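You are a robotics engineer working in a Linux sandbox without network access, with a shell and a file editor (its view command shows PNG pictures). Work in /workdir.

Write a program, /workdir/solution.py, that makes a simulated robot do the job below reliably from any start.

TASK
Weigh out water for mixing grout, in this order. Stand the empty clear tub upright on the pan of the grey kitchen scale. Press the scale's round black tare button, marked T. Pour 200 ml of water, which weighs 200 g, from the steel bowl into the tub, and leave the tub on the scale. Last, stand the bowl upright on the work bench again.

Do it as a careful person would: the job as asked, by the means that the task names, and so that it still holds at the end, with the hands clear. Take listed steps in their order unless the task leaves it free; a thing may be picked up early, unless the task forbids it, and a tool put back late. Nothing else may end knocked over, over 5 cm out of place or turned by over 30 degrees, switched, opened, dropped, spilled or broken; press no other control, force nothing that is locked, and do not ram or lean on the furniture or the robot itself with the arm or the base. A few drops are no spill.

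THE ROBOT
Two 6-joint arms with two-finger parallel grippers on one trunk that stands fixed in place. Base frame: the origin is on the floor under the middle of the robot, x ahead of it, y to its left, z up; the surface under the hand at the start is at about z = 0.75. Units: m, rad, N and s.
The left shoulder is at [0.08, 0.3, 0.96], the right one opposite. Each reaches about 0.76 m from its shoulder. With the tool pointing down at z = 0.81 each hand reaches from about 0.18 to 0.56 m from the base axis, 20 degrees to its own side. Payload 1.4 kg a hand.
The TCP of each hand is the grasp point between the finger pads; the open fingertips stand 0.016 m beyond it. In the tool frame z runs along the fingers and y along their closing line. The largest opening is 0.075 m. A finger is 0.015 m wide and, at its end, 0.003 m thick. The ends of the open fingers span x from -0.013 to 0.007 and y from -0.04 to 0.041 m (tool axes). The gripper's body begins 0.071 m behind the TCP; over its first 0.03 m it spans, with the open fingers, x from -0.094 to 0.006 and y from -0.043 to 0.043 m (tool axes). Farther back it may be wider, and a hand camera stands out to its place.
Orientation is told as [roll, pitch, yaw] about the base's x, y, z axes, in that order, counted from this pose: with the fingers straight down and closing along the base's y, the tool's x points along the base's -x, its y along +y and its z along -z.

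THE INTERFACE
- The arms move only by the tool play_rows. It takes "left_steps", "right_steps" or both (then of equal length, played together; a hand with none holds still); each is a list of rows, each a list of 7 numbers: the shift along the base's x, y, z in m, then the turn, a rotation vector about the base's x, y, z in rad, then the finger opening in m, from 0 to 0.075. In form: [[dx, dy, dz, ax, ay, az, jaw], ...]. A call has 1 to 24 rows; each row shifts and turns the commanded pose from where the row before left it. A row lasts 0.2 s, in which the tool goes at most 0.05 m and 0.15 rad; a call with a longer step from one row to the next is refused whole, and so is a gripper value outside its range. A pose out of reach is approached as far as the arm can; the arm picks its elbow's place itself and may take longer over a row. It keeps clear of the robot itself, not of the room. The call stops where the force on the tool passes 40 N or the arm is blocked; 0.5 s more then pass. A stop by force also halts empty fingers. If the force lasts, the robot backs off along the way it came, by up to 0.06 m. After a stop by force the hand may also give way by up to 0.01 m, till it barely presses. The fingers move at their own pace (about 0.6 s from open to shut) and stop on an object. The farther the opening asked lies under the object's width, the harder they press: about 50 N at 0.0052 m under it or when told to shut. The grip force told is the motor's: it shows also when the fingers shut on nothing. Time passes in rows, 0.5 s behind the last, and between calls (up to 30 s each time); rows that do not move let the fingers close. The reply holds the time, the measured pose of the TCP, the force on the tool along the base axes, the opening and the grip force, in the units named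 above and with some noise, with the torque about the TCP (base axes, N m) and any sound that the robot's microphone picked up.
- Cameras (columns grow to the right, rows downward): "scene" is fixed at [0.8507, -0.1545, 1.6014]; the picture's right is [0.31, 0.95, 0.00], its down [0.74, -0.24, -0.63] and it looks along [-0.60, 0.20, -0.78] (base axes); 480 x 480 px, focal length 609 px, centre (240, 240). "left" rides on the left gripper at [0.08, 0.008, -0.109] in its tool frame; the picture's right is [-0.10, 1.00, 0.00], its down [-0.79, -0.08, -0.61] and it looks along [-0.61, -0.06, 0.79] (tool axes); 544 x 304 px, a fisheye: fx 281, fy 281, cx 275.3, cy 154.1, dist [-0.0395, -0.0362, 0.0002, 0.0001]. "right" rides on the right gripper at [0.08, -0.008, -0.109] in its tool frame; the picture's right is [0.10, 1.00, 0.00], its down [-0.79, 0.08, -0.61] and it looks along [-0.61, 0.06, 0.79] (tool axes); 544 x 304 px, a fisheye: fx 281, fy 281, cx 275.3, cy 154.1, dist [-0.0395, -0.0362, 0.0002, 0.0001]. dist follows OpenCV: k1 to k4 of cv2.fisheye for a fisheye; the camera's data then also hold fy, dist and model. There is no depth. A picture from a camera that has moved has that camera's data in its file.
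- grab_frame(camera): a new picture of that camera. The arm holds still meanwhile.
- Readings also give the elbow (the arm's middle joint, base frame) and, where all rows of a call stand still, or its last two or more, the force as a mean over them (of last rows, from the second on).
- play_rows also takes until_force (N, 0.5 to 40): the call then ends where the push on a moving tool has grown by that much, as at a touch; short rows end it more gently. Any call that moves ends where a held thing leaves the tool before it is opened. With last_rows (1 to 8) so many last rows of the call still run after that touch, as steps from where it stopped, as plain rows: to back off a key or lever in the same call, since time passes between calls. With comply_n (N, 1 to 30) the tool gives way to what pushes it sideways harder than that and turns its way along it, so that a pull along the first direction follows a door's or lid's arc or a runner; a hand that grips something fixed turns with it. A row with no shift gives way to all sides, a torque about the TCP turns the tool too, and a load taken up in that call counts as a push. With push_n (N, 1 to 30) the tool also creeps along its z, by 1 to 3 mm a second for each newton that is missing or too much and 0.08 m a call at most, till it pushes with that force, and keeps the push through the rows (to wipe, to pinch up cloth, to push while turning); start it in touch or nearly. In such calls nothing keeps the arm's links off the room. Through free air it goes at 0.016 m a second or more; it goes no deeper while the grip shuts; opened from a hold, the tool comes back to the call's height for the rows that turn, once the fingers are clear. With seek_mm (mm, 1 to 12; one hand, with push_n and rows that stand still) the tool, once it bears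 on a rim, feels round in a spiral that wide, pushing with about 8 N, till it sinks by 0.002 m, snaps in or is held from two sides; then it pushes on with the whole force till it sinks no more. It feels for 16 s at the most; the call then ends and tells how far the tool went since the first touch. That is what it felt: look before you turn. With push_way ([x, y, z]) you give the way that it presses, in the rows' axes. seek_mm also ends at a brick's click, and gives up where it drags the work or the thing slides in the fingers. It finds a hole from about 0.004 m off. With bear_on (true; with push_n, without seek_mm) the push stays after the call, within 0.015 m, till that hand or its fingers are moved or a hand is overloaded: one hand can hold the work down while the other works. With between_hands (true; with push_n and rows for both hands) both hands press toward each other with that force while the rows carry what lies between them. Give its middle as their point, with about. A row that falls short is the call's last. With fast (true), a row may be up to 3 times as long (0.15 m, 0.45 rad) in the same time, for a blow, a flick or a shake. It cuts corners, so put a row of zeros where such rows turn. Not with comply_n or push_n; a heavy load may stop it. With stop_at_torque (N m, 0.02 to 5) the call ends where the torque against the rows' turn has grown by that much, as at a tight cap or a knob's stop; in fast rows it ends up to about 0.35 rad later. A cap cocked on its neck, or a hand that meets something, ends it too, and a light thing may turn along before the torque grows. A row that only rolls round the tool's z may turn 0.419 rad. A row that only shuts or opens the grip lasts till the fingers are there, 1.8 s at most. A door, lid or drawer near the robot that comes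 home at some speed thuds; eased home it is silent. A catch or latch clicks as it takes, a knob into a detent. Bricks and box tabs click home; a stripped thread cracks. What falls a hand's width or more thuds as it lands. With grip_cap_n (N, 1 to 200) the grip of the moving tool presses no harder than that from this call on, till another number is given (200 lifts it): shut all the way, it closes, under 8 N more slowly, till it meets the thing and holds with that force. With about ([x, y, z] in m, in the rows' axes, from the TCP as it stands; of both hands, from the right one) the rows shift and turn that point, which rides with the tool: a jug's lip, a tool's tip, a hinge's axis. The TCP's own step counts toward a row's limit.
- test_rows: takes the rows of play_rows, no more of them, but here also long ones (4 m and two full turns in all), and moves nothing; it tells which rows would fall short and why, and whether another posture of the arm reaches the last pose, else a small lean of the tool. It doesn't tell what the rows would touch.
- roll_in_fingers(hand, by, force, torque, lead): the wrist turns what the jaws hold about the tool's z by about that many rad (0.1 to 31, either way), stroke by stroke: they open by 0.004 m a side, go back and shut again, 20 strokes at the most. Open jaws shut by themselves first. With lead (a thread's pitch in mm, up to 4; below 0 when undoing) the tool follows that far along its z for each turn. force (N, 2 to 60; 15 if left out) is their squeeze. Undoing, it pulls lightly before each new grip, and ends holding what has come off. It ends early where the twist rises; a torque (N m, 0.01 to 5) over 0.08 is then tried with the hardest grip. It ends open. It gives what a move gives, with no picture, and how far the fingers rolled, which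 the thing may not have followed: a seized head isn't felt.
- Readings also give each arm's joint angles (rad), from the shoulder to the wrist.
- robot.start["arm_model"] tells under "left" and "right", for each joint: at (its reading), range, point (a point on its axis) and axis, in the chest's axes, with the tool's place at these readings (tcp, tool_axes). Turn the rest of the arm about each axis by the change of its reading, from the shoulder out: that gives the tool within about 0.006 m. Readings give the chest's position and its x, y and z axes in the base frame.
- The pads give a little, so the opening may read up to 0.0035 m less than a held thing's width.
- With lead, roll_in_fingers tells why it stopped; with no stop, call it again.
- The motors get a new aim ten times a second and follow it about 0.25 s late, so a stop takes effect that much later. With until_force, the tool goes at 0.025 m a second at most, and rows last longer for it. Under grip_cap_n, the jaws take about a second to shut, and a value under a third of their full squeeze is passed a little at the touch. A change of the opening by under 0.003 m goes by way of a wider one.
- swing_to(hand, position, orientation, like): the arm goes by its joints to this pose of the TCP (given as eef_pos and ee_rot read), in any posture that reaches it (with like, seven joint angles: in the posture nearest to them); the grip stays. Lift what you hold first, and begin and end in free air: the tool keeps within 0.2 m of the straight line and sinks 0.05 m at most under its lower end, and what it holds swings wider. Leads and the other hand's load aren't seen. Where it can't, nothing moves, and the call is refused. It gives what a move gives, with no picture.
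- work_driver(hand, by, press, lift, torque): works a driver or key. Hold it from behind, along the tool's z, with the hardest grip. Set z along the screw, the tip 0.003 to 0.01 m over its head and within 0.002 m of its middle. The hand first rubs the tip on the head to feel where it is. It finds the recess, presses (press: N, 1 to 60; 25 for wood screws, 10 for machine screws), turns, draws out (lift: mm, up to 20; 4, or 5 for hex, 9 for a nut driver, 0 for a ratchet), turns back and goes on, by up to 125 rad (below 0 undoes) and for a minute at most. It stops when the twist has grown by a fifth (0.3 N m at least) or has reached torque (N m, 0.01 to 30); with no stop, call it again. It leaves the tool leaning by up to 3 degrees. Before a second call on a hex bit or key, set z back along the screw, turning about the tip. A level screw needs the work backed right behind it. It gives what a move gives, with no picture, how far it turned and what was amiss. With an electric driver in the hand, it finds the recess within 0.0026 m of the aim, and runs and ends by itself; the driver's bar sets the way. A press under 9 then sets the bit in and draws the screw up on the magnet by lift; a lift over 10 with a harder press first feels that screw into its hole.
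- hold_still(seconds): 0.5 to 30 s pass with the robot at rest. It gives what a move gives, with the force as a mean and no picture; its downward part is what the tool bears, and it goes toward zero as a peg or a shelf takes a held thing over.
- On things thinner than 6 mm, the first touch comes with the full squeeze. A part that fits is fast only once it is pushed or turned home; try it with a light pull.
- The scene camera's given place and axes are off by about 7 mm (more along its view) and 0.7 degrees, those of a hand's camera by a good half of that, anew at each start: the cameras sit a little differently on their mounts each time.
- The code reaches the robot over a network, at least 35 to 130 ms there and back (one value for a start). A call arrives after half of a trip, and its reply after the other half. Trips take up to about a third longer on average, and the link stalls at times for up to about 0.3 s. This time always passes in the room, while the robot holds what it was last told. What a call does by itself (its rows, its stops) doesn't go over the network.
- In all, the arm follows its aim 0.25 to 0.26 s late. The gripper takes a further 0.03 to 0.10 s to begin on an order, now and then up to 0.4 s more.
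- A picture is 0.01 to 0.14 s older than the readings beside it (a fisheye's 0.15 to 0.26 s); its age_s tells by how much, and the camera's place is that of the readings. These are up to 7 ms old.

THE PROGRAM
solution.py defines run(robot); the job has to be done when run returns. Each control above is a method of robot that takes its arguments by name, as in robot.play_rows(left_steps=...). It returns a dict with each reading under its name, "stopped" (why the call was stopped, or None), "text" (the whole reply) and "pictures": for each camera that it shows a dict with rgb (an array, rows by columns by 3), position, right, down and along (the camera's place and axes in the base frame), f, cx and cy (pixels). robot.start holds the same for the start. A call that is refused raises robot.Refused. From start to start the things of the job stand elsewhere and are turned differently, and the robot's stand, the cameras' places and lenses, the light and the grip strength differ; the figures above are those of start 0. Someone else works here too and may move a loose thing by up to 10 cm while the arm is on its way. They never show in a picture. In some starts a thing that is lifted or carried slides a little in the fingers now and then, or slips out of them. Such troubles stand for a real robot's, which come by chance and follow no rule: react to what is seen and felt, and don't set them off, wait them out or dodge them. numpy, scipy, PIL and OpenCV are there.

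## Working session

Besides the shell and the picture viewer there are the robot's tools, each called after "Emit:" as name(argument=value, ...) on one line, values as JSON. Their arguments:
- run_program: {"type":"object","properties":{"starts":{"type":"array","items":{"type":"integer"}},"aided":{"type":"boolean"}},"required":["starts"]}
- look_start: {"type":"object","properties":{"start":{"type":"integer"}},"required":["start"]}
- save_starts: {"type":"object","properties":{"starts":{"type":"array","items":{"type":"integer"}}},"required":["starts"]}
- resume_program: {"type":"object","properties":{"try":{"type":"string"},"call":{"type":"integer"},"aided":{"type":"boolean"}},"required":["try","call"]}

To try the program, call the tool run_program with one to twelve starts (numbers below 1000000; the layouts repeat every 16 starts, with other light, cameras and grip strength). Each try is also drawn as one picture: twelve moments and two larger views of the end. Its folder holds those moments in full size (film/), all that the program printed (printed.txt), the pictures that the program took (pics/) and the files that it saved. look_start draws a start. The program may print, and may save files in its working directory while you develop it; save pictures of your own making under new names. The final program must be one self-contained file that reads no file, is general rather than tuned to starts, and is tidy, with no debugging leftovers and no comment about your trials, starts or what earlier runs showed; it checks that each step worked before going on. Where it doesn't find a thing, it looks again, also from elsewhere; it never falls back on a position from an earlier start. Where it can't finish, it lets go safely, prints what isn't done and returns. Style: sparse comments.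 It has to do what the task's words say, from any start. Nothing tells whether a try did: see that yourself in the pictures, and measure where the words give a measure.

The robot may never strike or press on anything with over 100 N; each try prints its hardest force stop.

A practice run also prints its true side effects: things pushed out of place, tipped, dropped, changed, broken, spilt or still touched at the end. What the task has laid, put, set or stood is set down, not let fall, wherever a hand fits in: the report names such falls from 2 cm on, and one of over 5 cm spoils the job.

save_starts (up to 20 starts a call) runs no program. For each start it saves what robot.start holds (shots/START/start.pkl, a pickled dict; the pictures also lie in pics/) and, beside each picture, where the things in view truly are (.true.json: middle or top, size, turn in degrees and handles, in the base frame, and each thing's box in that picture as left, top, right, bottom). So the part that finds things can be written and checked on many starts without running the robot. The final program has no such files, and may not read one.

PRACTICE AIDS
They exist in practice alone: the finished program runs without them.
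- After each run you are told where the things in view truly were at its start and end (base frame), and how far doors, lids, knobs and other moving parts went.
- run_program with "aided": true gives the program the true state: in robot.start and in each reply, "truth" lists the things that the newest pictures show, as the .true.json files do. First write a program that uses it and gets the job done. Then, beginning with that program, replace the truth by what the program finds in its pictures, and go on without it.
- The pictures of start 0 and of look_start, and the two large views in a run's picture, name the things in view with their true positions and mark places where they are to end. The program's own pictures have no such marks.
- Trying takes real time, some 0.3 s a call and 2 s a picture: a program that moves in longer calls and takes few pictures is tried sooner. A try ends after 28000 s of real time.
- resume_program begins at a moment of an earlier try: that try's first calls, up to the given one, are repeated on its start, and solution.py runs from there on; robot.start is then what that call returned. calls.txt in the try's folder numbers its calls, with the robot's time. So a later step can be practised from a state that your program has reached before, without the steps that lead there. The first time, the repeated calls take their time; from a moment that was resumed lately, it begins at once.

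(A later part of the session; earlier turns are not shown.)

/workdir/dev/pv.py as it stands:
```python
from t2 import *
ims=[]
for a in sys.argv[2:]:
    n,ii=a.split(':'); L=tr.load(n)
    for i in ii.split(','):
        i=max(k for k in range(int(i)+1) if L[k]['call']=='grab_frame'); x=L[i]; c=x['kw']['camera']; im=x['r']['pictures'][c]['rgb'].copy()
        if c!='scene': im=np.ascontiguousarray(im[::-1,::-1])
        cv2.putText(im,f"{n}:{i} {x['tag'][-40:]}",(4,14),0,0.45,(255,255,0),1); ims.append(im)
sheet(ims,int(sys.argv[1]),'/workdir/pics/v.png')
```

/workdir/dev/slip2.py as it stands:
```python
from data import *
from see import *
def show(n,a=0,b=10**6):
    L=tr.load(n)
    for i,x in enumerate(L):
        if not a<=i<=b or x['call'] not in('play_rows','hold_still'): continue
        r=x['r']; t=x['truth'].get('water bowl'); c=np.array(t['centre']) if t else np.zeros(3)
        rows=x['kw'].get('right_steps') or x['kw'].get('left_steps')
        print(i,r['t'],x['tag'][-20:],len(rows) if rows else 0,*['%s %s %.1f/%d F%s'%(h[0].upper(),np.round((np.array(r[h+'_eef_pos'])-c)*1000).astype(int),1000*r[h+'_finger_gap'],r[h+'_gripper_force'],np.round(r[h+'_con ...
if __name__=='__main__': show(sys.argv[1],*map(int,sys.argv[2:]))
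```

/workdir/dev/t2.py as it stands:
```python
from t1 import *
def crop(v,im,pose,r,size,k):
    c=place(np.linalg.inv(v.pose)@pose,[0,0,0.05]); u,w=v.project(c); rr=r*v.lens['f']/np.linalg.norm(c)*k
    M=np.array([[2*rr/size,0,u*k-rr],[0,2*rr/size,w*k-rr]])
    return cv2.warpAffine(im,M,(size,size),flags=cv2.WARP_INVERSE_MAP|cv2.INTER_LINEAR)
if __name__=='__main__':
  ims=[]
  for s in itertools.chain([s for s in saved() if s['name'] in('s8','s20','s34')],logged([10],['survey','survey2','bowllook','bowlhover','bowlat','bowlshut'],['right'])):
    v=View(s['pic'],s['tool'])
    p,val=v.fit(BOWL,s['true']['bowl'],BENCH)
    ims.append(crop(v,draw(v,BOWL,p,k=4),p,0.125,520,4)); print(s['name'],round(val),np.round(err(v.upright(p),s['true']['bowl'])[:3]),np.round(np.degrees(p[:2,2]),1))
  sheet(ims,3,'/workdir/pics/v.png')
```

```bash
cd /workdir/dev; python rep.py 24.38 | cut -c1-330;  python slip2.py 24.38 | grep -v "tare\|_tub\|survey" | cut -c1-200 | awk 'NR<200' > /tmp/a.txt; wc -l /tmp/a.txt; grep -v trickle /tmp/a.txt | head -90
```

```text
== 024_start38
9 3.3 finish.survey | scale s 122 l 110 r 130 | tub ['scene3', 'left4', 'right5'] [[110, 76], [83, 54], [115, 82]] 109(-9 0 2 2°) 83(-6 -6 -3 2°) 115(-9 2 4 2°) at [0.399 0.267] 0
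16 21.0 finish.carry_tub.reach_tub | scale s 125 r 130 | tub ['scene12', 'right13'] [[110, 77], [112, 76]] 109(-10 1 2 2°) 112(-7 3 2 2°) at [0.399 0.267] 0
26 31.5 finish.carry_tub.regard | scale s 125 r 131 | held ['scene22', 'right23'] 205 err (-10 0 3 1°) lean 3 true 3 vs expected [-2  2 -4  3 -1 -1] gap 0.0146
32 38.7 finish.carry_tub.regard | scale s 113 r 126 | held ['scene28', 'right29'] 143 err (-2 0 1 1°) lean 9 true 10 vs expected [13 15 -5  7 -5  1] gap 0.0145
45 51.3 finish.watch | scale s 112 l 122 r 121 | tub ['scene39', 'left40', 'right41'] [[101, 61], [78, 58], [89, 63]] 100(-2 0 0 1°) 78(-1 -2 -2 1°) 88(1 6 -3 0°) at [ 0.482 -0.067] 0
  ! 52 68.0 finish.work.tare.press ['heard: click']
62 76.1 finish.tare.watch | scale r 89 s 119 l 124 r 125 | grams [(0.91, 0), (0.96, 0), (0.96, 0)]
63 76.1 finish.tare.watch | scale | grams [(0.91, 0), (0.96, 0), (0.96, 0)]
64 76.1 finish.tare.watch | scale | bowl ['scene56', 'left57', 'right58'] [[104, 44], [66, 40], [76, 39]] 103(3 0 -1) 66(10 -13 -4) 76(3 -2 -1) at [ 0.369 -0.323] 0
  ! 66 83.5 finish.work.add_water.take_bowl ["left hand out of reach, approached as far as the arm can: row 19 (row 19: the arm can't take that pose from this posture; short by 0.007 m and 0.017 r"]
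68 83.5 finish.take_bowl.sight_bowl | scale | bowl ['right67'] [[87]] 87(-2 11 1) at [ 0.369 -0.323] 0
70 83.5 finish.take_bowl.sight_bowl | scale | bowl ['left69'] [[24]] 23(13 -35 -11) at [ 0.369 -0.323] 0
81 99.3 upset ['the bowl has slid in the fingers']
91 107.2 finish.watch | scale s 119 l 123 r 125 | tub ['scene85', 'left86', 'right87'] [[100, 63], [77, 57], [88, 64]] 100(-2 0 0 1°) 77(-1 -2 -1 1°) 88(1 5 -3 0°) at [ 0.482 -0.067] 0
99 116.9 finish.watch | scale s 118 l 124 r 125 | grams [(0.91, 0), (0.96, 0), (0.95, 0)]
100 116.9 finish.watch | scale | bowl ['scene93', 'left94', 'right95'] [[107, 42], [72, 40], [77, 37]] 107(2 1 -1) 71(10 -10 -4) 77(3 -1 1) at [ 0.378 -0.334] 0
104 122.0 finish.draw_bowl_near.take_bowl.sight_bowl | scale | bowl ['right103'] [[87]] 86(-1 12 1) at [ 0.378 -0.334] 0
122 141.1 finish.draw_bowl_near.watch | scale s 119 l 125 r 126 | bowl ['scene116', 'left117', 'right118'] [[105, 45], [71, 39], [77, 42]] 104(1 0 -3) 70(5 -6 -2) 76(3 -1 -2) at [ 0.369 -0.298] 0
126 149.2 finish.take_bowl.sight_bowl | scale | bowl ['right125'] [[86]] 85(-1 12 1) at [ 0.369 -0.298] 0
128 149.2 finish.take_bowl.sight_bowl | scale | bowl ['left127'] [[41]] 40(4 10 -11) at [ 0.369 -0.298] 0
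138 163.8 finish.add_water | scale | tub ['scene137'] [[98, 61]] 98(-2 0 0 1°) at [ 0.482 -0.067] 0
165 199.7 upset ['the bowl has slid in the fingers']
175 207.3 finish.watch | scale s 115 l 122 r 123 | tub ['scene169', 'left170', 'right171'] [[101, 60], [76, 62], [90, 67]] 100(-3 0 0 1°) 76(0 -3 -2 0°) 89(3 6 -4 0°) at [ 0.482 -0.067] 0
183 214.0 finish.watch | scale s 115 l 121 r 122 | grams [(0.85, 50), (0.95, 56), (0.95, 56)]
184 214.0 finish.watch | scale | bowl ['scene177', 'left178', 'right179'] [[112, 39], [77, 38], [85, 36]] 112(3 -1 -2) 76(7 -6 -2) 85(4 -1 -3) at [ 0.382 -0.298] 0
188 221.8 finish.take_bowl.sight_bowl | scale | bowl ['right187'] [[91]] 90(-1 12 1) at [ 0.382 -0.298] 0
190 221.8 finish.take_bowl.sight_bowl | scale | bowl ['left189'] [[41]] 40(3 1 -20) at [ 0.382 -0.298] 0
196 229.6 upset ["the bowl can't be gripped"]
206 237.2 finish.watch | scale s 115 l 122 r 122 | tub ['scene200', 'left201', 'right202'] [[101, 60], [79, 63], [91, 66]] 100(-2 0 0 1°) 78(0 -3 -2 1°) 90(2 6 -3 0°) at [ 0.482 -0.067] 0
214 244.1 finish.watch | scale s 115 l 122 r 123 | grams [(0.85, 50), (0.95, 56), (0.95, 56)]
215 244.1 finish.watch | scale | bowl ['scene208', 'left209', 'right210'] [[109, 38], [90, 43], [87, 34]] 109(4 0 0) 90(5 -3 -1) 86(3 0 -2) at [ 0.399 -0.309] 0
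219 249.0 finish.draw_bowl_near.take_bowl.sight_bowl | scale | bowl ['right218'] [[88]] 88(-1 12 1) at [ 0.399 -0.309] 0
237 268.0 finish.draw_bowl_near.watch | scale s 115 l 122 r 122 | bowl ['scene231', 'left232', 'right233'] [[101, 41], [76, 38], [84, 41]] 101(0 0 -3) 75(2 -2 -2) 83(2 -2 1) at [ 0.372 -0.296] 0
241 276.0 finish.take_bowl.sight_bowl | scale | bowl ['right240'] [[85]] 85(-1 12 2) at [ 0.372 -0.296] 0
243 276.0 finish.take_bowl.sight_bowl | scale | bowl ['left242'] [[39]] 38(3 8 -12) at [ 0.372 -0.296] 0
253 290.2 finish.add_water | scale | tub ['scene252'] [[98, 61]] 98(-3 0 -1 1°) at [ 0.482 -0.067] 0
264 312.5 upset ['the bowl has slid in the fingers']
274 320.1 finish.watch | scale s 115 l 121 r 122 | tub ['scene268', 'left269', 'right270'] [[101, 61], [78, 61], [89, 70]] 100(-2 0 0 1°) 77(-1 -2 -2 1°) 88(2 6 -3 1°) at [ 0.482 -0.067] 0
282 327.9 finish.watch | scale s 115 l 121 r 124 | grams [(0.85, 50), (0.94, 56), (0.95, 56)]
283 327.9 finish.watch | scale | bowl ['scene276', 'left277', 'right278'] [[106, 39], [75, 37], [87, 36]] 105(-1 -1 -4) 75(5 -4 -2) 86(1 -2 0) at [ 0.383 -0.309] 0
287 336.2 finish.take_bowl.sight_bowl | scale | bowl ['right286'] [[85]] 85(-1 12 2) at [ 0.383 -0.309] 0
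289 336.2 finish.take_bowl.sight_bowl | scale | bowl ['left288'] [[45]] 44(5 5 -16) at [ 0.383 -0.309] 0
299 350.5 finish.add_water | scale | tub ['scene298'] [[97, 60]] 96(-3 0 -1 1°) at [ 0.482 -0.067] 0
  ! 352 380.9 finish.work.add_water.pour.trickle.tip ['left hand out of reach, approached as far as the arm can: row 1 (row 1: joint 4 at its end (1 is at the shoulder); short by 0.006 m and 0.035 rad)']
  ! 355 381.8 finish.work.add_water.pour.trickle.tip ['left hand out of reach, approached as far as the arm can: row 1 (row 1: joint 4 at its end (1 is at the shoulder); short by 0.021 m and 0.07 rad)']
  ! 358 382.8 finish.work.add_water.pour.trickle.tip ['left hand out of reach, approached as far as the arm can: row 1 (row 1: joint 4 at its end (1 is at the shoulder); short by 0.019 m and 0.052 rad)']
  ! 361 383.7 finish.work.add_water.pour.trickle.tip ['left hand out of reach, approached as far as the arm can: row 1 (row 1: joint 4 at its end (1 is at the shoulder); short by 0.023 m and 0.07 rad)']
  ! 364 384.7 finish.work.add_water.pour.trickle.tip ['left hand out of reach, approached as far as the arm can: row 1 (row 1: joint 4 at its end (1 is at the shoulder); short by 0.025 m and 0.07 rad)']
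  ! 367 385.6 finish.work.add_water.pour.trickle.tip ['left hand out of reach, approached as far as the arm can: row 1 (row 1: joint 4 at its end (1 is at the shoulder); short by 0.022 m and 0.07 rad)']
  ! 370 386.5 finish.work.add_water.pour.trickle.tip ['left hand out of reach, approached as far as the arm can: row 1 (row 1: joint 4 at its end (1 is at the shoulder); short by 0.023 m and 0.07 rad)']
  ! 373 387.4 finish.work.add_water.pour.trickle.tip ['left hand out of reach, approached as far as the arm can: row 1 (row 1: joint 4 at its end (1 is at the shoulder); short by 0.023 m and 0.087 rad)']
  ! 376 388.4 finish.work.add_water.pour.trickle.tip ['left hand out of reach, approached as far as the arm can: row 1 (row 1: joint 4 at its end (1 is at the shoulder); short by 0.025 m and 0.087 rad)']
  ! 379 389.3 finish.work.add_water.pour.trickle.tip ['left hand out of reach, approached as far as the arm can: row 1 (row 1: joint 4 at its end (1 is at the shoulder); short by 0.024 m and 0.087 rad)']
  ! 382 390.2 finish.work.add_water.pour.trickle.tip ['left hand out of reach, approached as far as the arm can: row 1 (row 1: joint 4 at its end (1 is at the shoulder); short by 0.013 m and 0.052 rad)']
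  ! 385 391.2 finish.work.add_water.pour.trickle.tip ['left hand out of reach, approached as far as the arm can: row 1 (row 1: joint 4 at its end (1 is at the shoulder); short by 0.028 m and 0.07 rad)', 'right hand out of reach, approached as far as the arm can: row 1 (row 1: joint 4 at its end (1 is at the shoulder); short by 0
  ! 388 392.3 finish.work.add_water.pour.trickle.tip ['left hand out of reach, approached as far as the arm can: row 1 (row 1: joint 4 at its end (1 is at the shoulder); short by 0.027 m and 0.07 rad)']
  ! 391 393.3 finish.work.add_water.pour.trickle.tip ['left hand out of reach, approached as far as the arm can: row 1 (row 1: joint 4 at its end (1 is at the shoulder); short by 0.027 m and 0.087 rad)']
  ! 394 394.2 finish.work.add_water.pour.trickle.tip ['left hand out of reach, approached as far as the arm can: row 1 (row 1: joint 4 at its end (1 is at the shoulder); short by 0.028 m and 0.087 rad)']
  ! 397 395.2 finish.work.add_water.pour.trickle.tip ['left hand out of reach, approached as far as the arm can: row 1 (row 1: joint 4 at its end (1 is at the shoulder); short by 0.03 m and 0.087 rad)']
  ! 400 396.1 finish.work.add_water.pour.trickle.tip ['left hand out of reach, approached as far as the arm can: row 1 (row 1: joint 4 at its end (1 is at the shoulder); short by 0.027 m and 0.07 rad)']
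  ! 403 397.1 finish.work.add_water.pour.trickle.tip ['left hand out of reach, approached as far as the arm can: row 1 (row 1: joint 4 at its end (1 is at the shoulder); short by 0.024 m and 0.052 rad)']
  ! 406 398.0 finish.work.add_water.pour.trickle.tip ['left hand out of reach, approached as far as the arm can: row 1 (row 1: joint 4 at its end (1 is at the shoulder); short by 0.022 m and 0.035 rad)']
  ! 409 399.1 finish.work.add_water.pour.trickle.tip ['left hand out of reach, approached as far as the arm can: row 1 (row 1: joint 4 at its end (1 is at the shoulder); short by 0.013 m and 0.035 rad)']
  ! 412 400.2 finish.work.add_water.pour.trickle.tip ['left hand out of reach, approached as far as the arm can: row 2 (row 2: joint 4 at its end (1 is at the shoulder); short by 0.005 m and 0.087 rad)']
  ! 421 402.8 finish.work.add_water.pour.tip ['left hand out of reach, approached as far as the arm can: row 4 (row 4: joint 4 at its end (1 is at the shoulder); short by 0.004 m and 0.07 rad)']
  ! 422 403.7 finish.work.add_water.pour.tip ['right hand out of reach, approached as far as the arm can: row 2 (row 2: joint 4 at its end (1 is at the shoulder); short by 0.01 m and 0.017 rad)']
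  ! 423 404.6 finish.work.add_water.set_down ['right hand out of reach, approached as far as the arm can: row 1 (row 1: joint 4 at its end (1 is at the shoulder); short by 0.005 m and 0.07 rad)']
  ! 424 405.3 finish.work.add_water.set_down ['right hand out of reach, approached as far as the arm can: row 1 (row 1: joint 4 at its end (1 is at the shoulder); short by 0.004 m and 0.07 rad)']
  ! 425 406.2 finish.work.add_water.set_down ["left hand out of reach, approached as far as the arm can: row 1 (row 1: the arm can't take that pose from this posture; short by 0.01 m and 0.017 rad)", 'right hand out of reach, approached as far as the arm can: row 1 (row 1: joint 4 at its end (1 is at the shoulder); short by 0.00
  ! 426 406.9 finish.work.add_water.set_down ['right hand out of reach, approached as far as the arm can: row 1 (row 1: joint 4 at its end (1 is at the shoulder); short by 0.002 m and 0.07 rad)']
  ! 427 407.9 finish.work.add_water.set_down ['right hand out of reach, approached as far as the arm can: row 1 (row 1: joint 4 at its end (1 is at the shoulder); short by 0.003 m and 0.087 rad)']
  ! 428 408.7 finish.work.add_water.set_down ["left hand out of reach, approached as far as the arm can: row 1 (row 1: the arm can't take that pose from this posture; short by 0.01 m and 0.017 rad)", 'right hand out of reach, approached as far as the arm can: row 1 (row 1: joint 4 at its end (1 is at the shoulder); short by 0.00
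  ! 429 409.9 finish.work.add_water.set_down ['right hand out of reach, approached as far as the arm can: row 1 (row 1: joint 4 at its end (1 is at the shoulder); short by 0.004 m and 0.07 rad)']
  ! 430 410.7 finish.work.add_water.set_down ["left hand out of reach, approached as far as the arm can: row 1 (row 1: the arm can't take that pose from this posture; short by 0.011 m and 0.017 rad", 'right hand out of reach, approached as far as the arm can: row 1 (row 1: joint 4 at its end (1 is at the shoulder); short by 0.00
  ! 431 411.8 finish.work.add_water.set_down ['heard: thud']
432 411.8 upset ["the display can't be read"]
440 415.8 finish.watch | scale s 102 l 108 r 108 | tub ['scene434', 'left435', 'right436'] [[90, 55], [70, 52], [84, 63]] 89(-6 3 -3 1°) 69(-1 0 -1 1°) 83(2 9 -5 0°) at [ 0.482 -0.068] 0
448 421.9 finish.watch | scale s 101 l 111 r 108 | grams [(0.72, 352), (0.84, 352), (0.91, 352)]
449 421.9 finish.watch | scale | grams [(0.72, 352), (0.84, 352), (0.91, 352)]
pour t 176-400, worst likeness 0.29: 16@0.540 27 41 48@0.553 56 56 56@0.570 56 60 96@0.648 177 115 98@0.642 100 73 56@0.732 56 68 77@0.822 100 121 141@0.889 153 160 168@0.915 173 176 178@0.939 181 184 186@0.968 189 191 192@0.998 179 179 179@1.035 179 179 179@1.073 -79 174@1.085 -79@1.085 -79@1.085
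{'rest': 1545, 'restpic': 266, 'pour': 592, 'pourpic': 129} end 421.9 calls 309 pictures 111
153 /tmp/a.txt
66 83.5 .add_water.take_bowl 22 L [-73  72 150] 59.8/0 F[-1  3  0] R [-25 -90  98] 60.4/0 F[1 0 1] [ 0.369 -0.323  0.795] 0 left hand out of reach, approached as far as the arm can: ro
71 85.8 .add_water.take_bowl 6 L [-82  -6  86] 59.8/0 F[-4  9  0] R [ -5 -77  80] 60.4/0 F[ 3 -2  0] [ 0.369 -0.323  0.795] 0
72 88.1 .add_water.take_bowl 9 L [-82 -12  22] 59.8/0 F[0 0 2] R [ -3 -77  14] 60.4/0 F[ 0 -1  3] [ 0.369 -0.323  0.795] 0
73 89.3 .add_water.take_bowl 1 L [-82 -19  22] 59.8/0 F[0 0 2] R [ -3 -85  14] 15.2/51 F[ 0 -2  3] [ 0.369 -0.316  0.795] 0
74 90.4 .add_water.take_bowl 1 L [-74 -13  22] 16.1/51 F[0 4 2] R [ -8 -84  13] 15.2/52 F[-1 -4  2] [ 0.373 -0.32   0.796] 1
75 92.6 work.add_water.carry 8 L [-72   1  35] 11.2/51 F[-2  5 -3] R [-15 -82  19] 15.2/52 F[  3  -4 -11] [ 0.364 -0.332  0.807] 5
76 94.1 work.add_water.carry 4 L [-72   7  33] 9.5/51 F[-2  4 -2] R [-14 -81  21] 15.3/52 F[  3  -4 -10] [ 0.372 -0.335  0.825] 5
77 95.2 k.add_water.set_down 3 L [-71   7  32] 9.5/51 F[-1  1  2] R [-13 -81  20] 15.2/52 F[ 2 -3 -4] [ 0.371 -0.334  0.814] 5
78 96.0 k.add_water.set_down 1 L [-73   6  31] 9.5/52 F[-5  7  2] R [-13 -82  20] 15.2/52 F[ 3 -2 -5] [ 0.373 -0.332  0.808] 4
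79 98.3 k.add_water.set_down 9 L [-76   4  26] 10.0/52 F[-4  9  5] R [-15 -82  15] 15.2/51 F[ 2 -5  4] [ 0.378 -0.332  0.796] 2
80 99.3 k.add_water.set_down 1 L [-91   1  29] 50.2/0 F[-1  4  3] R [-17 -67  13] 49.9/0 F[-1  0  2] [ 0.38  -0.334  0.795] 0
92 116.9 finish.work.watch 2 L [ -5 468 180] 0.2/40 F[-3  1 -1] R [-36  52 233] 0.0/38 F[-2  0 -2] [ 0.378 -0.334  0.795] 0
102 122.0 _bowl_near.take_bowl 9 L [ -4 468 180] 0.2/39 F[-3  1 -1] R [-23 -87  97] 60.2/0 F[1 0 1] [ 0.378 -0.334  0.795] 0
105 123.5 _bowl_near.take_bowl 4 L [ -4 468 180] 0.2/40 F[-4  2  0] R [ -5 -75  80] 60.2/0 F[ 4 -1  2] [ 0.378 -0.334  0.795] 0
106 125.9 _bowl_near.take_bowl 9 L [ -5 468 180] 0.2/40 F[-3  1 -1] R [ -3 -76  13] 60.2/0 F[0 0 2] [ 0.378 -0.334  0.795] 0
107 127.2 _bowl_near.take_bowl 1 L [ -5 460 180] 0.2/40 F[-4  2 -1] R [ -2 -84  12] 14.5/52 F[-2  0  2] [ 0.378 -0.326  0.796] 1
108 128.8 draw_bowl_near.carry 5 L [  9 460 178] 0.2/39 F[-3  1 -1] R [ -1 -83  15] 14.5/51 F[ 1  0 -8] [ 0.365 -0.326  0.797] 4
109 129.9 draw_bowl_near.carry 3 L [  7 462 172] 0.2/40 F[-3  2 -1] R [  0 -83  16] 14.5/52 F[ -2   1 -10] [ 0.367 -0.328  0.803] 4
110 131.3 w_bowl_near.set_down 4 L [ 10 436 170] 0.2/40 F[-3  1  0] R [ -1 -82  17] 14.5/51 F[ 2 -2 -8] [ 0.364 -0.302  0.805] 4
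111 132.4 w_bowl_near.set_down 3 L [  0 434 165] 0.2/40 F[-2  2 -1] R [ -2 -82  16] 14.5/51 F[ 2 -2 -8] [ 0.374 -0.3    0.81 ] 3
112 135.4 w_bowl_near.set_down 12 L [  4 430 180] 0.2/40 F[-3  2  0] R [ -2 -84  14] 14.4/52 F[-2 -2  4] [ 0.37  -0.296  0.796] 2
113 137.2 w_bowl_near.set_down 1 L [  5 432 180] 0.2/39 F[-2  1 -1] R [ -1 -83  15] 50.5/0 F[0 0 0] [ 0.369 -0.298  0.795] 0
114 139.3 bowl_near.watch.rise 8 L [  5 432 180] 0.2/40 F[-3  2 -1] R [ -1 -80 150] 50.5/0 F[ 0  1 -1] [ 0.369 -0.298  0.795] 0
115 141.1 draw_bowl_near.watch 6 L [  5 432 180] 0.2/40 F[-2  1 -1] R [-29  16 232] 0.0/40 F[-4  0 -3] [ 0.369 -0.298  0.795] 0
124 149.2 .add_water.take_bowl 22 L [-74  54 114] 60.0/0 F[ 1 -2  2] R [-25 -88  98] 59.7/0 F[1 0 2] [ 0.369 -0.298  0.795] 0
129 151.5 .add_water.take_bowl 4 L [-81  -8  90] 60.0/0 F[ 1 -1  2] R [ -5 -76  79] 59.7/0 F[ 5 -4  1] [ 0.369 -0.298  0.795] 0
130 153.9 .add_water.take_bowl 9 L [-81 -10  20] 60.0/0 F[-1  0  3] R [ -4 -77  13] 59.7/0 F[0 0 3] [ 0.369 -0.298  0.795] 0
131 155.0 .add_water.take_bowl 1 L [-82 -17  19] 60.0/0 F[0 0 2] R [ -3 -83  13] 14.0/52 F[-1 -1  3] [ 0.37  -0.291  0.796] 1
132 156.2 .add_water.take_bowl 1 L [-77  -5  22] 12.3/52 F[0 2 3] R [-15 -82  12] 14.8/51 F[ 0 -4  1] [ 0.38  -0.301  0.796] 2
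133 158.3 work.add_water.carry 8 L [-69   2  34] 10.7/52 F[-3  3 -2] R [-16 -80  19] 14.5/52 F[  3  -2 -10] [ 0.362 -0.307  0.807] 5
134 159.7 work.add_water.carry 4 L [-68   1  33] 10.5/51 F[ 0 -6 -2] R [-13 -80  19] 14.4/52 F[  1  -3 -11] [ 0.37  -0.308  0.824] 5
135 162.8 work.add_water.carry 13 L [-69   3  34] 9.8/52 F[-2  1 -2] R [-12 -81  22] 14.1/52 F[  0   1 -12] [ 0.336 -0.287  0.953] 5
136 163.8 work.add_water.carry 2 L [-69   2  33] 9.8/52 F[ 2 -9  1] R [-11 -81  23] 14.0/52 F[ 4  0 -7] [ 0.333 -0.286  0.961] 5
139 169.6 work.add_water.carry 20 L [-66 -20  27] 9.9/51 F[ 1 -7 -2] R [  8 -85  21] 14.2/51 F[-1  0 -5] [ 0.371 -0.027  0.965] 4
140 170.4 work.add_water.carry 1 L [-67 -18  27] 9.9/51 F[ 3 -9  0] R [  7 -85  22] 14.2/52 F[ 0  3 -3] [ 0.373 -0.026  0.964] 4
141 174.2 k.add_water.pour.tip 16 L [-45 -25  61] 9.6/51 F[-5  2 -6] R [ 13 -88   7] 14.1/52 F[-10   0  -8] [ 0.356 -0.018  0.952] 31
142 175.1 add_water.pour.carry 2 L [-45 -25  61] 9.6/52 F[-3  1 -5] R [ 13 -88   7] 14.1/52 F[-6 -1 -6] [ 0.357 -0.018  0.952] 31
143 176.1 add_water.pour.carry 2 L [-44 -26  63] 9.6/51 F[-3  3 -4] R [ 13 -89   6] 14.1/52 F[0 3 0] [ 0.361 -0.023  0.943] 32
155 180.4 k.add_water.pour.tip 3 L [-50 -23  58] 9.2/52 F[ 2 -2 -1] R [ 13 -89  13] 13.3/52 F[ 6  2 -2] [ 0.36  -0.023  0.945] 27
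156 182.6 k.add_water.pour.tip 8 L [-68 -19  34] 8.9/51 F[ 5 -5 -2] R [  7 -90  29] 13.4/52 F[ 2  2 -5] [ 0.375 -0.025  0.944] 7
157 183.5 k.add_water.set_down 2 L [-68 -19  34] 8.9/52 F[ 6 -4 -3] R [  7 -89  30] 13.4/51 F[-2  0 -7] [ 0.373 -0.025  0.948] 7
158 184.7 k.add_water.set_down 3 L [-69 -18  31] 8.9/51 F[ 4 -4 -2] R [  6 -89  30] 13.4/52 F[ 0  0 -5] [ 0.374 -0.024  0.959] 6
159 189.9 k.add_water.set_down 23 L [-70   7  37] 9.3/51 F[-5  9 -4] R [-10 -81  43] 7.4/52 F[-2  2 -7] [ 0.337 -0.282  0.957] 7
160 190.8 k.add_water.set_down 2 L [-69   8  37] 9.4/51 F[-1  6 -2] R [ -8 -79  46] 7.1/52 F[ 2 -2 -4] [ 0.334 -0.29   0.951] 9
161 194.4 k.add_water.set_down 15 L [-71   7  38] 9.4/52 F[-5  9 -1] R [ -7 -79  48] 7.1/52 F[ 0 -3 -1] [ 0.373 -0.309  0.8  ] 10
162 195.3 k.add_water.set_down 2 L [-72   6  36] 9.3/52 F[-6 14  1] R [ -8 -79  47] 7.1/52 F[-7  0  4] [ 0.377 -0.309  0.799] 9
163 198.2 k.add_water.set_down 10 L [-77  -1  26] 8.8/52 F[0 1 3] R [-11 -86  33] 8.1/52 F[-8 -2 15] [ 0.394 -0.301  0.796] 2
164 199.7 k.add_water.set_down 1 L [-89 -10  23] 49.8/0 F[0 0 3] R [-11 -78  14] 49.6/0 F[ 1 -1  2] [ 0.383 -0.298  0.795] 0
176 214.0 finish.work.watch 2 L [ -8 432 178] 0.2/40 F[-4  2 -2] R [-40  18 232] 0.1/40 F[-3 -1 -3] [ 0.382 -0.298  0.795] 0
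186 221.8 .add_water.take_bowl 22 L [-71  54 113] 59.9/0 F[ 1 -3  2] R [-23 -87  95] 60.5/0 F[0 0 2] [ 0.382 -0.298  0.795] 0
191 224.0 .add_water.take_bowl 4 L [-79  -7  88] 59.9/0 F[-4  8  1] R [ -3 -76  78] 60.5/0 F[ 4 -2  0] [ 0.382 -0.298  0.795] 0
192 226.3 .add_water.take_bowl 9 L [-79  -9  19] 59.9/0 F[-3  6  2] R [ -3 -76  11] 60.5/0 F[ 0 -1  2] [ 0.382 -0.298  0.795] 0
193 227.5 .add_water.take_bowl 1 L [-81 -17  19] 59.9/0 F[0 2 2] R [ -4 -84  10] 15.5/52 F[ 0 -2  2] [ 0.384 -0.29   0.795] 1
194 228.6 .add_water.take_bowl 1 L [-78   6  23] 7.0/52 F[0 2 2] R [-25 -79   7] 17.3/52 F[ 0 -4  0] [ 0.403 -0.311  0.796] 2
195 229.6 .add_water.take_bowl 1 L [-93   1  23] 50.2/1 F[1 0 2] R [-21 -67  10] 50.3/0 F[ 0 -1  1] [ 0.402 -0.31   0.795] 0
207 244.1 finish.work.watch 2 L [-25 441 177] 0.0/25 F[-4  2 -2] R [-57  28 234] 0.2/40 F[-2  0 -3] [ 0.399 -0.309  0.795] 0
217 249.0 _bowl_near.take_bowl 8 L [-25 441 177] 0.0/25 F[-4  1 -2] R [-22 -87  95] 60.1/0 F[-2  1  2] [ 0.399 -0.309  0.795] 0
220 250.6 _bowl_near.take_bowl 4 L [-25 441 177] 0.0/24 F[-3  1 -2] R [ -2 -75  77] 60.1/0 F[ 5 -3  1] [ 0.399 -0.309  0.795] 0
221 252.9 _bowl_near.take_bowl 9 L [-25 441 177] 0.0/25 F[-4  0 -1] R [ -1 -75  12] 60.1/0 F[-1  0  2] [ 0.399 -0.309  0.795] 0
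222 254.1 _bowl_near.take_bowl 1 L [-29 430 177] 0.0/25 F[-3  1 -2] R [ -4 -85  12] 15.3/52 F[-1  0  1] [ 0.403 -0.298  0.795] 1
223 255.7 draw_bowl_near.carry 5 L [-18 431 175] 0.0/25 F[-2  2 -1] R [ -4 -84  14] 15.3/51 F[ 1  0 -7] [ 0.392 -0.299  0.797] 3
224 256.8 draw_bowl_near.carry 3 L [-16 432 170] 0.0/25 F[-4  1 -1] R [ -3 -85  16] 15.3/52 F[ 0  1 -9] [ 0.39  -0.3    0.802] 4
225 258.2 w_bowl_near.set_down 4 L [  5 427 166] 0.0/25 F[-3  1 -2] R [ -3 -85  16] 15.3/52 F[ 3  0 -7] [ 0.369 -0.295  0.806] 4
226 259.3 w_bowl_near.set_down 3 L [ -1 428 164] 0.0/25 F[-3  2 -1] R [ -4 -85  15] 15.3/52 F[ 5 -2 -6] [ 0.375 -0.296  0.808] 2
227 262.3 w_bowl_near.set_down 12 L [  1 427 176] 0.0/25 F[-2  1 -2] R [ -4 -84  12] 15.3/51 F[-3 -2  5] [ 0.373 -0.295  0.796] 1
228 264.1 w_bowl_near.set_down 1 L [  2 428 177] 0.0/24 F[-3  1 -1] R [ -3 -84  13] 50.4/0 F[1 0 0] [ 0.372 -0.296  0.795] 0
229 266.2 bowl_near.watch.rise 8 L [  2 428 177] 0.0/24 F[-2  1 -1] R [ -2 -80 146] 50.4/0 F[-2  1 -3] [ 0.372 -0.296  0.795] 0
230 268.0 draw_bowl_near.watch 6 L [  2 428 177] 0.0/24 F[-2  0  0] R [-31  14 230] 0.2/35 F[-3 -1 -3] [ 0.372 -0.296  0.795] 0
239 276.0 .add_water.take_bowl 22 L [-74  53 111] 59.9/0 F[ 0 -1  3] R [-24 -87  95] 60.1/0 F[0 0 1] [ 0.372 -0.296  0.795] 0
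244 278.3 .add_water.take_bowl 4 L [-82  -9  87] 59.9/0 F[-2  7  2] R [ -3 -75  79] 60.1/0 F[ 4 -2  0] [ 0.372 -0.296  0.795] 0
245 280.6 .add_water.take_bowl 9 L [-82 -11  17] 59.9/0 F[ 1 -1  1] R [ -2 -75  12] 60.1/0 F[ 0 -1  2] [ 0.372 -0.296  0.795] 0
246 281.8 .add_water.take_bowl 1 L [-83 -20  17] 59.9/0 F[1 0 2] R [ -4 -84  12] 15.3/52 F[ 0 -2  2] [ 0.375 -0.286  0.795] 1
247 282.9 .add_water.take_bowl 1 L [-79  -3  15] 15.9/51 F[1 3 3] R [-17 -82   9] 15.5/51 F[-1 -3  1] [ 0.386 -0.298  0.796] 3
248 285.1 work.add_water.carry 8 L [-79   2  16] 14.7/51 F[ 0  2 -2] R [-20 -80  13] 15.1/52 F[ 0 -2 -9] [ 0.377 -0.3    0.815] 5
249 286.3 work.add_water.carry 3 L [-80   2  14] 14.4/52 F[ 3 -8 -3] R [-20 -80  14] 15.2/51 F[ 1 -2 -9] [ 0.385 -0.303  0.832] 6
250 289.5 work.add_water.carry 13 L [-78   2  12] 14.3/51 F[ 1  3 -3] R [-18 -80  14] 15.2/52 F[ 1 -2 -9] [ 0.349 -0.284  0.968] 7
251 290.2 work.add_water.carry 1 L [-79   2  11] 14.2/52 F[ 4 -8  2] R [-19 -80  15] 15.2/51 F[ 2 -2 -3] [ 0.348 -0.283  0.975] 9
254 296.3 work.add_water.carry 20 L [-79  -7  18] 7.2/51 F[ 1 -4 -1] R [ -5 -84  18] 15.2/52 F[-4 -3 -6] [ 0.381 -0.034  0.962] 4
255 297.1 work.add_water.carry 1 L [-79  -8  19] 7.2/52 F[ 1 -2 -3] R [ -4 -84  19] 15.2/51 F[-5 -3 -8] [ 0.385 -0.03   0.963] 4
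256 298.0 k.add_water.set_down 2 L [-79  -8  19] 7.2/51 F[ 1 -2 -2] R [ -4 -84  19] 15.2/51 F[-2 -2 -6] [ 0.385 -0.03   0.963] 4
257 298.8 k.add_water.set_down 1 L [-79  -8  18] 7.2/52 F[ 0 -2 -3] R [ -4 -84  19] 15.2/51 F[ 0 -2 -5] [ 0.385 -0.03   0.964] 4
258 303.9 k.add_water.set_down 23 L [-76  14  24] 6.8/52 F[-5  9 -3] R [-18 -79  19] 14.3/51 F[ 0  0 -6] [ 0.345 -0.284  0.97 ] 4
259 304.9 k.add_water.set_down 2 L [-75  13  26] 6.8/52 F[-4  7  1] R [-17 -78  20] 14.3/51 F[ 1 -1 -5] [ 0.343 -0.289  0.963] 4
260 308.4 k.add_water.set_down 15 L [-75  11  24] 7.1/52 F[-5  9  2] R [-17 -80  19] 14.3/52 F[ 3 -2 -3] [ 0.382 -0.309  0.813] 4
261 309.2 k.add_water.set_down 1 L [-75  12  25] 7.1/52 F[-8 12  0] R [-18 -80  19] 14.3/52 F[ 2 -3 -3] [ 0.383 -0.308  0.806] 4
262 311.6 k.add_water.set_down 9 L [-78  10  23] 6.8/52 F[-4  6  5] R [-19 -80  14] 14.9/52 F[-2 -6 10] [ 0.385 -0.309  0.796] 2
263 312.5 k.add_water.set_down 1 L [-93   5  20] 49.9/0 F[-1  3  3] R [-18 -64  10] 49.9/0 F[0 0 4] [ 0.386 -0.31   0.795] 0
275 327.9 finish.work.watch 2 L [ -3 442 176] 0.0/39 F[-4  1 -2] R [-42  29 230] 0.2/36 F[-1 -1 -1] [ 0.383 -0.309  0.795] 0
285 336.2 .add_water.take_bowl 22 L [-73  54 103] 60.4/0 F[-4  9 -3] R [-24 -87  96] 59.8/0 F[1 0 2] [ 0.383 -0.309  0.795] 0
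290 338.4 .add_water.take_bowl 4 L [-80  -9  83] 60.4/0 F[ 6 -8  2] R [ -2 -75  76] 59.8/0 F[ 3 -2  0] [ 0.383 -0.309  0.795] 0
```

View /workdir/runs/024_start38/film.png

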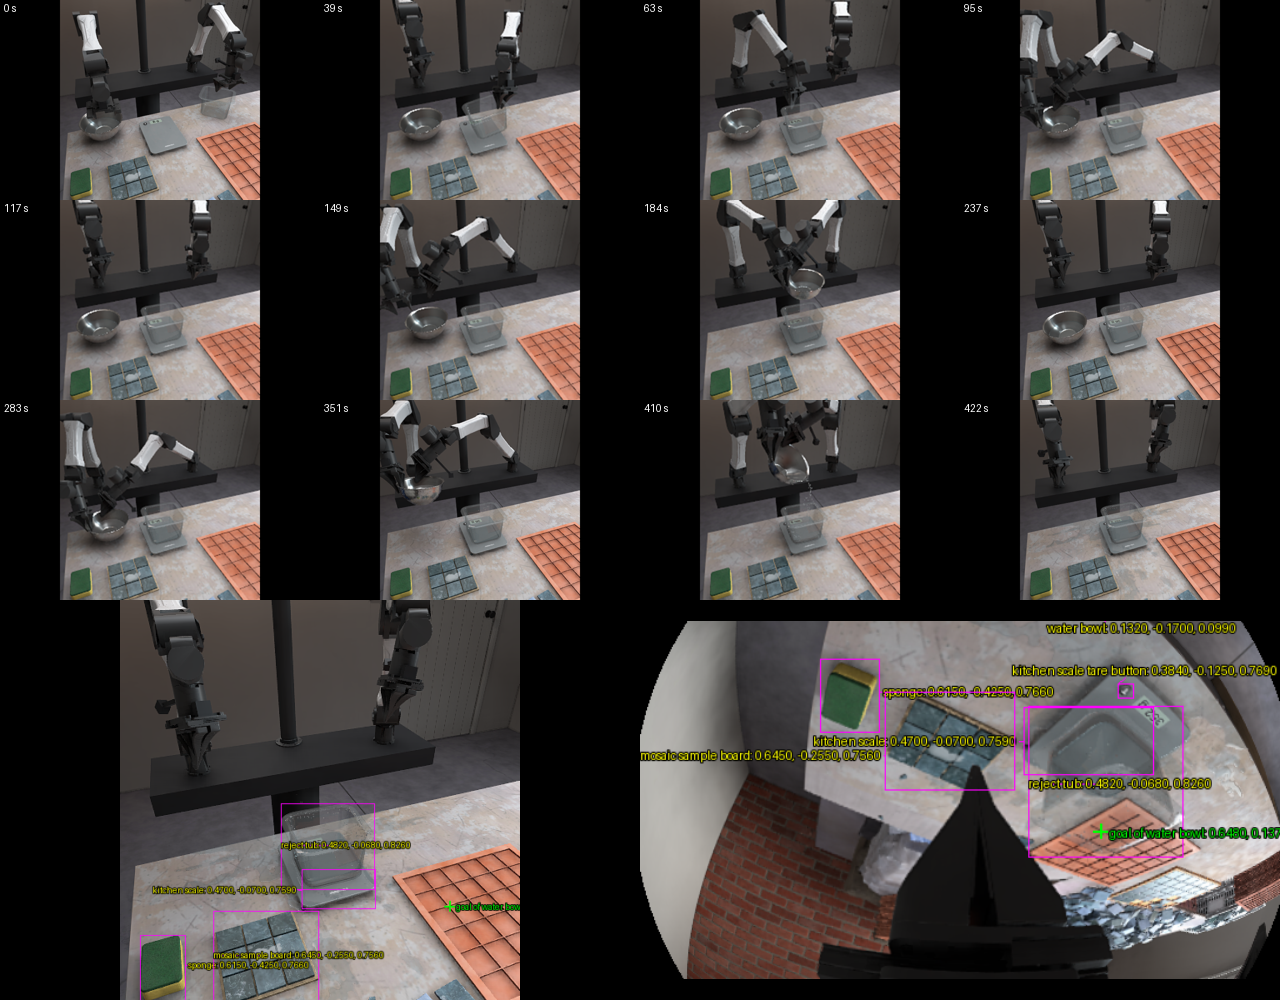

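```bash
cd /workdir/dev; python slip2.py 24.38 285 433 | cut -c1-170; python pv.py 3 24.38:69,127,189,288,306,316,322,328,414
```

```text
285 336.2 .add_water.take_bowl 22 L [-73  54 103] 60.4/0 F[-4  9 -3] R [-24 -87  96] 59.8/0 F[1 0 2] [ 0.383 -0.309  0.795] 0
290 338.4 .add_water.take_bowl 4 L [-80  -9  83] 60.4/0 F[ 6 -8  2] R [ -2 -75  76] 59.8/0 F[ 3 -2  0] [ 0.383 -0.309  0.795] 0
291 340.8 .add_water.take_bowl 9 L [-81 -10  16] 60.4/0 F[0 0 2] R [ -2 -76  11] 59.8/0 F[-1  0  1] [ 0.383 -0.309  0.795] 0
292 342.0 .add_water.take_bowl 1 L [-84 -19  15] 60.4/0 F[-1  1  1] R [ -5 -84  11] 15.3/51 F[ 0 -2  2] [ 0.388 -0.299  0.795] 1
293 343.1 .add_water.take_bowl 1 L [-80   1  15] 15.6/51 F[0 4 2] R [-21 -81   8] 16.1/51 F[-2 -3  1] [ 0.4   -0.314  0.796] 2
294 345.3 work.add_water.carry 8 L [-80   2  16] 14.9/52 F[-4  8 -1] R [-18 -80  16] 15.2/51 F[ 0 -1 -9] [ 0.385 -0.313  0.81 ] 6
295 346.6 work.add_water.carry 4 L [-80   2  14] 14.4/52 F[-2  4 -2] R [-18 -81  16] 15.2/51 F[  0  -1 -11] [ 0.398 -0.315  0.831] 7
296 349.8 work.add_water.carry 13 L [-79   4  12] 14.4/52 F[ 0  2 -3] R [-18 -79  16] 15.2/52 F[ 0  0 -8] [ 0.366 -0.297  0.966] 8
297 350.5 work.add_water.carry 1 L [-80   6  10] 13.6/52 F[  6 -11   2] R [-19 -79  17] 15.1/52 F[ 3 -5 -3] [ 0.361 -0.297  0.972] 10
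300 356.4 work.add_water.carry 21 L [-79 -16   6] 13.5/51 F[ 3 -4 -2] R [ -1 -85  17] 14.8/52 F[-2 -3 -6] [ 0.379 -0.025  0.973] 10
301 357.4 work.add_water.carry 2 L [-80 -16   5] 13.5/52 F[ 3 -4 -1] R [ -2 -86  18] 14.8/52 F[-6 -3 -7] [ 0.387 -0.022  0.973] 11
302 361.1 k.add_water.pour.tip 16 L [-67 -17  48] 12.9/52 F[-7  6 -8] R [  1 -88   7] 14.8/52 F[-10  -3  -6] [ 0.377 -0.02   0.954] 18
303 362.1 add_water.pour.carry 2 L [-67 -17  48] 12.9/52 F[-3  4 -6] R [  0 -87   7] 14.8/51 F[-6 -1 -5] [ 0.377 -0.02   0.954] 18
304 363.1 add_water.pour.carry 2 L [-66 -18  49] 12.9/52 F[2 0 0] R [  1 -87   7] 14.8/51 F[-6 -1 -2] [ 0.378 -0.022  0.946] 19
309 364.2 ter.pour.trickle.tip 1 L [-64 -18  52] 12.8/52 F[-5  4 -8] R [  2 -88   7] 14.8/52 F[-10  -3  -5] [ 0.377 -0.023  0.939] 21
312 365.1 ter.pour.trickle.tip 1 L [-63 -18  54] 12.8/52 F[-7  6 -8] R [  1 -87   5] 14.8/51 F[-7 -2 -4] [ 0.379 -0.024  0.94 ] 23
315 366.1 ter.pour.trickle.tip 1 L [-62 -19  56] 12.8/51 F[-3  4 -7] R [  2 -87   5] 14.8/52 F[-7 -1 -4] [ 0.379 -0.024  0.939] 24
318 367.1 ter.pour.trickle.tip 1 L [-61 -19  57] 12.8/51 F[-9  8 -7] R [  1 -87   5] 14.8/52 F[-8 -2 -4] [ 0.38  -0.024  0.94 ] 25
321 368.0 ter.pour.trickle.tip 1 L [-60 -19  57] 12.8/52 F[-4  4 -6] R [  2 -87   4] 14.8/52 F[-7 -2 -4] [ 0.379 -0.024  0.94 ] 26
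324 369.1 k.add_water.pour.tip 2 L [-64 -18  51] 12.8/51 F[ 9 -3  0] R [  2 -86   7] 14.8/52 F[5 0 0] [ 0.378 -0.024  0.938] 21
325 371.7 .work.add_water.pour 0 L [-64 -18  51] 12.8/52 F[ 6 -2 -2] R [  2 -86   6] 14.7/52 F[ 4  1 -1] [ 0.378 -0.024  0.938] 21
328 373.2 k.add_water.pour.tip 3 L [-61 -19  57] 12.8/51 F[ 0  2 -3] R [  2 -87   5] 14.8/51 F[-12  -2  -5] [ 0.379 -0.024  0.939] 25
331 374.2 ter.pour.trickle.tip 1 L [-59 -19  59] 12.7/51 F[-2  3 -5] R [  1 -87   4] 14.8/52 F[-8 -2 -4] [ 0.38  -0.024  0.94 ] 27
334 375.1 ter.pour.trickle.tip 1 L [-58 -21  61] 12.7/51 F[-10   8  -9] R [  1 -87   3] 14.8/52 F[-7 -2 -4] [ 0.381 -0.024  0.94 ] 28
337 376.1 ter.pour.trickle.tip 1 L [-57 -20  63] 12.7/52 F[-3  3 -6] R [  1 -88   3] 14.8/52 F[-12  -2  -6] [ 0.383 -0.024  0.941] 30
340 377.1 ter.pour.trickle.tip 1 L [-55 -21  65] 12.7/52 F[-6  6 -6] R [  1 -87   3] 14.7/51 F[-10  -2  -5] [ 0.384 -0.025  0.944] 31
343 378.0 ter.pour.trickle.tip 1 L [-52 -22  67] 12.7/52 F[-8  7 -8] R [  1 -88   2] 14.7/52 F[-13  -2  -5] [ 0.384 -0.025  0.947] 33
346 378.9 ter.pour.trickle.tip 1 L [-51 -23  69] 12.6/52 F[-7  5 -8] R [  1 -87   1] 14.7/51 F[-8 -1 -4] [ 0.385 -0.025  0.95 ] 34
349 380.0 ter.pour.trickle.tip 1 L [-49 -24  70] 12.6/51 F[ 0  4 -4] R [  1 -87   1] 14.7/52 F[-12  -2  -5] [ 0.387 -0.025  0.953] 36
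352 380.9 ter.pour.trickle.tip 1 L [-48 -25  72] 12.7/51 F[ 6 -3  1] R [  2 -88   1] 14.7/51 F[-10  -1  -4] [ 0.388 -0.024  0.952] 36 left hand out of reach, approached a
355 381.8 ter.pour.trickle.tip 1 L [-47 -24  73] 12.7/52 F[ 4 -1 -2] R [  3 -88   2] 14.7/51 F[-9 -2 -3] [ 0.386 -0.026  0.952] 37 left hand out of reach, approached as f
358 382.8 ter.pour.trickle.tip 1 L [-47 -24  73] 12.7/52 F[ 2  3 -4] R [  3 -88   2] 14.7/52 F[-14  -3  -6] [ 0.385 -0.028  0.953] 37 left hand out of reach, approached a
361 383.7 ter.pour.trickle.tip 1 L [-47 -24  74] 12.7/52 F[ 6  0 -2] R [  2 -88   3] 14.3/52 F[-14  -4  -6] [ 0.385 -0.028  0.953] 37 left hand out of reach, approached a
364 384.7 ter.pour.trickle.tip 1 L [-46 -24  73] 12.5/52 F[ 2  3 -4] R [  3 -87   2] 14.3/52 F[-10  -3  -3] [ 0.384 -0.028  0.957] 37 left hand out of reach, approached a
367 385.6 ter.pour.trickle.tip 1 L [-47 -24  73] 12.5/51 F[-2  6 -8] R [  2 -88   1] 14.2/52 F[-14  -3  -4] [ 0.384 -0.028  0.958] 37 left hand out of reach, approached a
370 386.5 ter.pour.trickle.tip 1 L [-47 -25  73] 12.5/52 F[ 3  2 -4] R [  3 -89   2] 14.2/52 F[-10  -2  -3] [ 0.384 -0.028  0.958] 37 left hand out of reach, approached a
373 387.4 ter.pour.trickle.tip 1 L [-46 -24  74] 12.5/51 F[10 -2  0] R [  3 -87   3] 14.2/52 F[-8 -3 -2] [ 0.383 -0.029  0.958] 37 left hand out of reach, approached as f
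376 388.4 ter.pour.trickle.tip 1 L [-46 -24  74] 12.5/52 F[ 7 -1  0] R [  4 -88   2] 14.2/52 F[-8 -3 -2] [ 0.383 -0.03   0.959] 37 left hand out of reach, approached as f
379 389.3 ter.pour.trickle.tip 1 L [-47 -24  74] 12.5/52 F[ 7  0 -3] R [  3 -88   3] 14.2/51 F[-11  -2  -4] [ 0.384 -0.03   0.959] 37 left hand out of reach, approached a
382 390.2 ter.pour.trickle.tip 2 L [-47 -24  73] 12.5/51 F[ 6  1 -2] R [  3 -88   2] 14.2/52 F[-7 -2 -1] [ 0.384 -0.03   0.96 ] 37 left hand out of reach, approached as f
385 391.2 ter.pour.trickle.tip 2 L [-46 -24  74] 12.5/51 F[ 4  3 -5] R [  4 -88   2] 14.2/52 F[-6 -2 -2] [ 0.383 -0.03   0.96 ] 38 left hand out of reach, approached as f
388 392.3 ter.pour.trickle.tip 3 L [-48 -24  72] 12.6/52 F[11 -1  0] R [  3 -86   1] 14.2/52 F[-14  -5  -4] [ 0.387 -0.03   0.965] 37 left hand out of reach, approached a
391 393.3 ter.pour.trickle.tip 2 L [-48 -24  72] 12.6/52 F[ 7  2 -2] R [  3 -86   2] 14.2/52 F[-2 -3 -3] [ 0.388 -0.031  0.966] 36 left hand out of reach, approached as f
394 394.2 ter.pour.trickle.tip 2 L [-50 -23  70] 12.5/52 F[ 8  2 -2] R [  2 -86   3] 14.2/51 F[ 0 -2 -4] [ 0.392 -0.033  0.969] 35 left hand out of reach, approached as f
397 395.2 ter.pour.trickle.tip 2 L [-53 -18  70] 12.7/52 F[ 6  2 -3] R [  1 -86   8] 14.2/52 F[-3 -4 -7] [ 0.398 -0.041  0.971] 32 left hand out of reach, approached as f
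400 396.1 ter.pour.trickle.tip 4 L [-54 -15  70] 12.6/52 F[13 -3  3] R [  5 -86  11] 14.4/51 F[-2 -3 -5] [ 0.398 -0.046  0.977] 31 left hand out of reach, approached as f
403 397.1 ter.pour.trickle.tip 6 L [-56 -13  68] 12.6/52 F[ 6  4 -2] R [  5 -86  13] 14.3/51 F[-8 -5 -9] [ 0.402 -0.049  0.982] 29 left hand out of reach, approached as f
406 398.0 ter.pour.trickle.tip 6 L [-57 -11  68] 12.6/52 F[ 7  1 -1] R [  5 -86  17] 14.5/52 F[ -8  -4 -10] [ 0.403 -0.055  0.984] 28 left hand out of reach, approached a
409 399.1 ter.pour.trickle.tip 8 L [-57  -9  68] 12.6/52 F[ 7  0 -1] R [  6 -85  20] 14.5/51 F[10 -1  3] [ 0.401 -0.062  0.994] 27 left hand out of reach, approached as f
412 400.2 ter.pour.trickle.tip 8 L [-57  -6  69] 12.6/52 F[7 0 0] R [  8 -85  25] 14.4/52 F[-3 -3 -3] [ 0.397 -0.073  1.009] 27 left hand out of reach, approached as far 
421 402.8 k.add_water.pour.tip 21 L [-59   5  61] 12.7/52 F[ 9 -5  3] R [ 14 -82  40] 14.1/51 F[2 4 2] [ 0.396 -0.096  1.03 ] 27 left hand out of reach, approached as far
422 403.7 k.add_water.pour.tip 16 L [-57  24  79] 8.6/51 F[13 -6  3] R [ 27 -55  77] 9.5/51 F[-17   0 -18] [ 0.404 -0.125  1.036] 40 right hand out of reach, approached a
423 404.6 k.add_water.set_down 18 L [-60  29  65] 7.9/51 F[ 2 -2 -8] R [ 30 -58  72] 7.5/52 F[4 6 5] [ 0.403 -0.132  1.041] 41 right hand out of reach, approached as far 
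424 405.3 k.add_water.set_down 18 L [-57  30  56] 7.8/51 F[ 9 -8 -3] R [ 36 -58  68] 6.9/51 F[-7  2 -5] [ 0.398 -0.13   1.051] 42 right hand out of reach, approached as f
425 406.2 k.add_water.set_down 23 L [-54  30  53] 7.8/52 F[  1  -4 -10] R [ 41 -59  65] 6.9/51 F[-1  6  5] [ 0.391 -0.13   1.055] 44 left hand out of reach, approached as
426 406.9 k.add_water.set_down 23 L [-48  26  71] 8.5/51 F[ -4   3 -16] R [ 41 -59  64] 6.9/52 F[-4  7  3] [ 0.39  -0.13   1.056] 44 right hand out of reach, approached a
427 407.9 k.add_water.set_down 24 L [-46  26  74] 8.1/51 F[ -7  -3 -16] R [ 41 -62  61] 7.3/51 F[-10   6  -2] [ 0.387 -0.119  1.058] 43 right hand out of reach, approache
428 408.7 k.add_water.set_down 24 L [-43  25  73] 8.2/52 F[  8 -12  -7] R [ 43 -65  58] 7.4/51 F[ 0 10  7] [ 0.385 -0.11   1.061] 43 left hand out of reach, approached as
429 409.9 k.add_water.set_down 24 L [-42  25  79] 7.9/52 F[ -2  -5 -14] R [ 45 -64  56] 7.8/52 F[-11   6  -2] [ 0.383 -0.111  1.065] 44 right hand out of reach, approache
430 410.7 k.add_water.set_down 24 L [-43  22  79] 8.4/51 F[ -2  -6 -16] R [ 45 -67  55] 7.9/52 F[-2 10 10] [ 0.383 -0.102  1.072] 42 left hand out of reach, approached as
431 411.8 k.add_water.set_down 1 L [ 188  121 1120] 50.4/0 F[ 0  1 -1] R [ 332   -2 1016] 49.5/0 F[0 0 2] [ 0.111 -0.19   0.106] 44 heard: thud
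433 415.8 work.stand_tub.watch 17 L [201 319 952] 0.2/36 F[-2 -1 -1] R [ 227 -136  923] 0.0/39 F[3 0 2] [ 0.132 -0.17   0.099] 20
```

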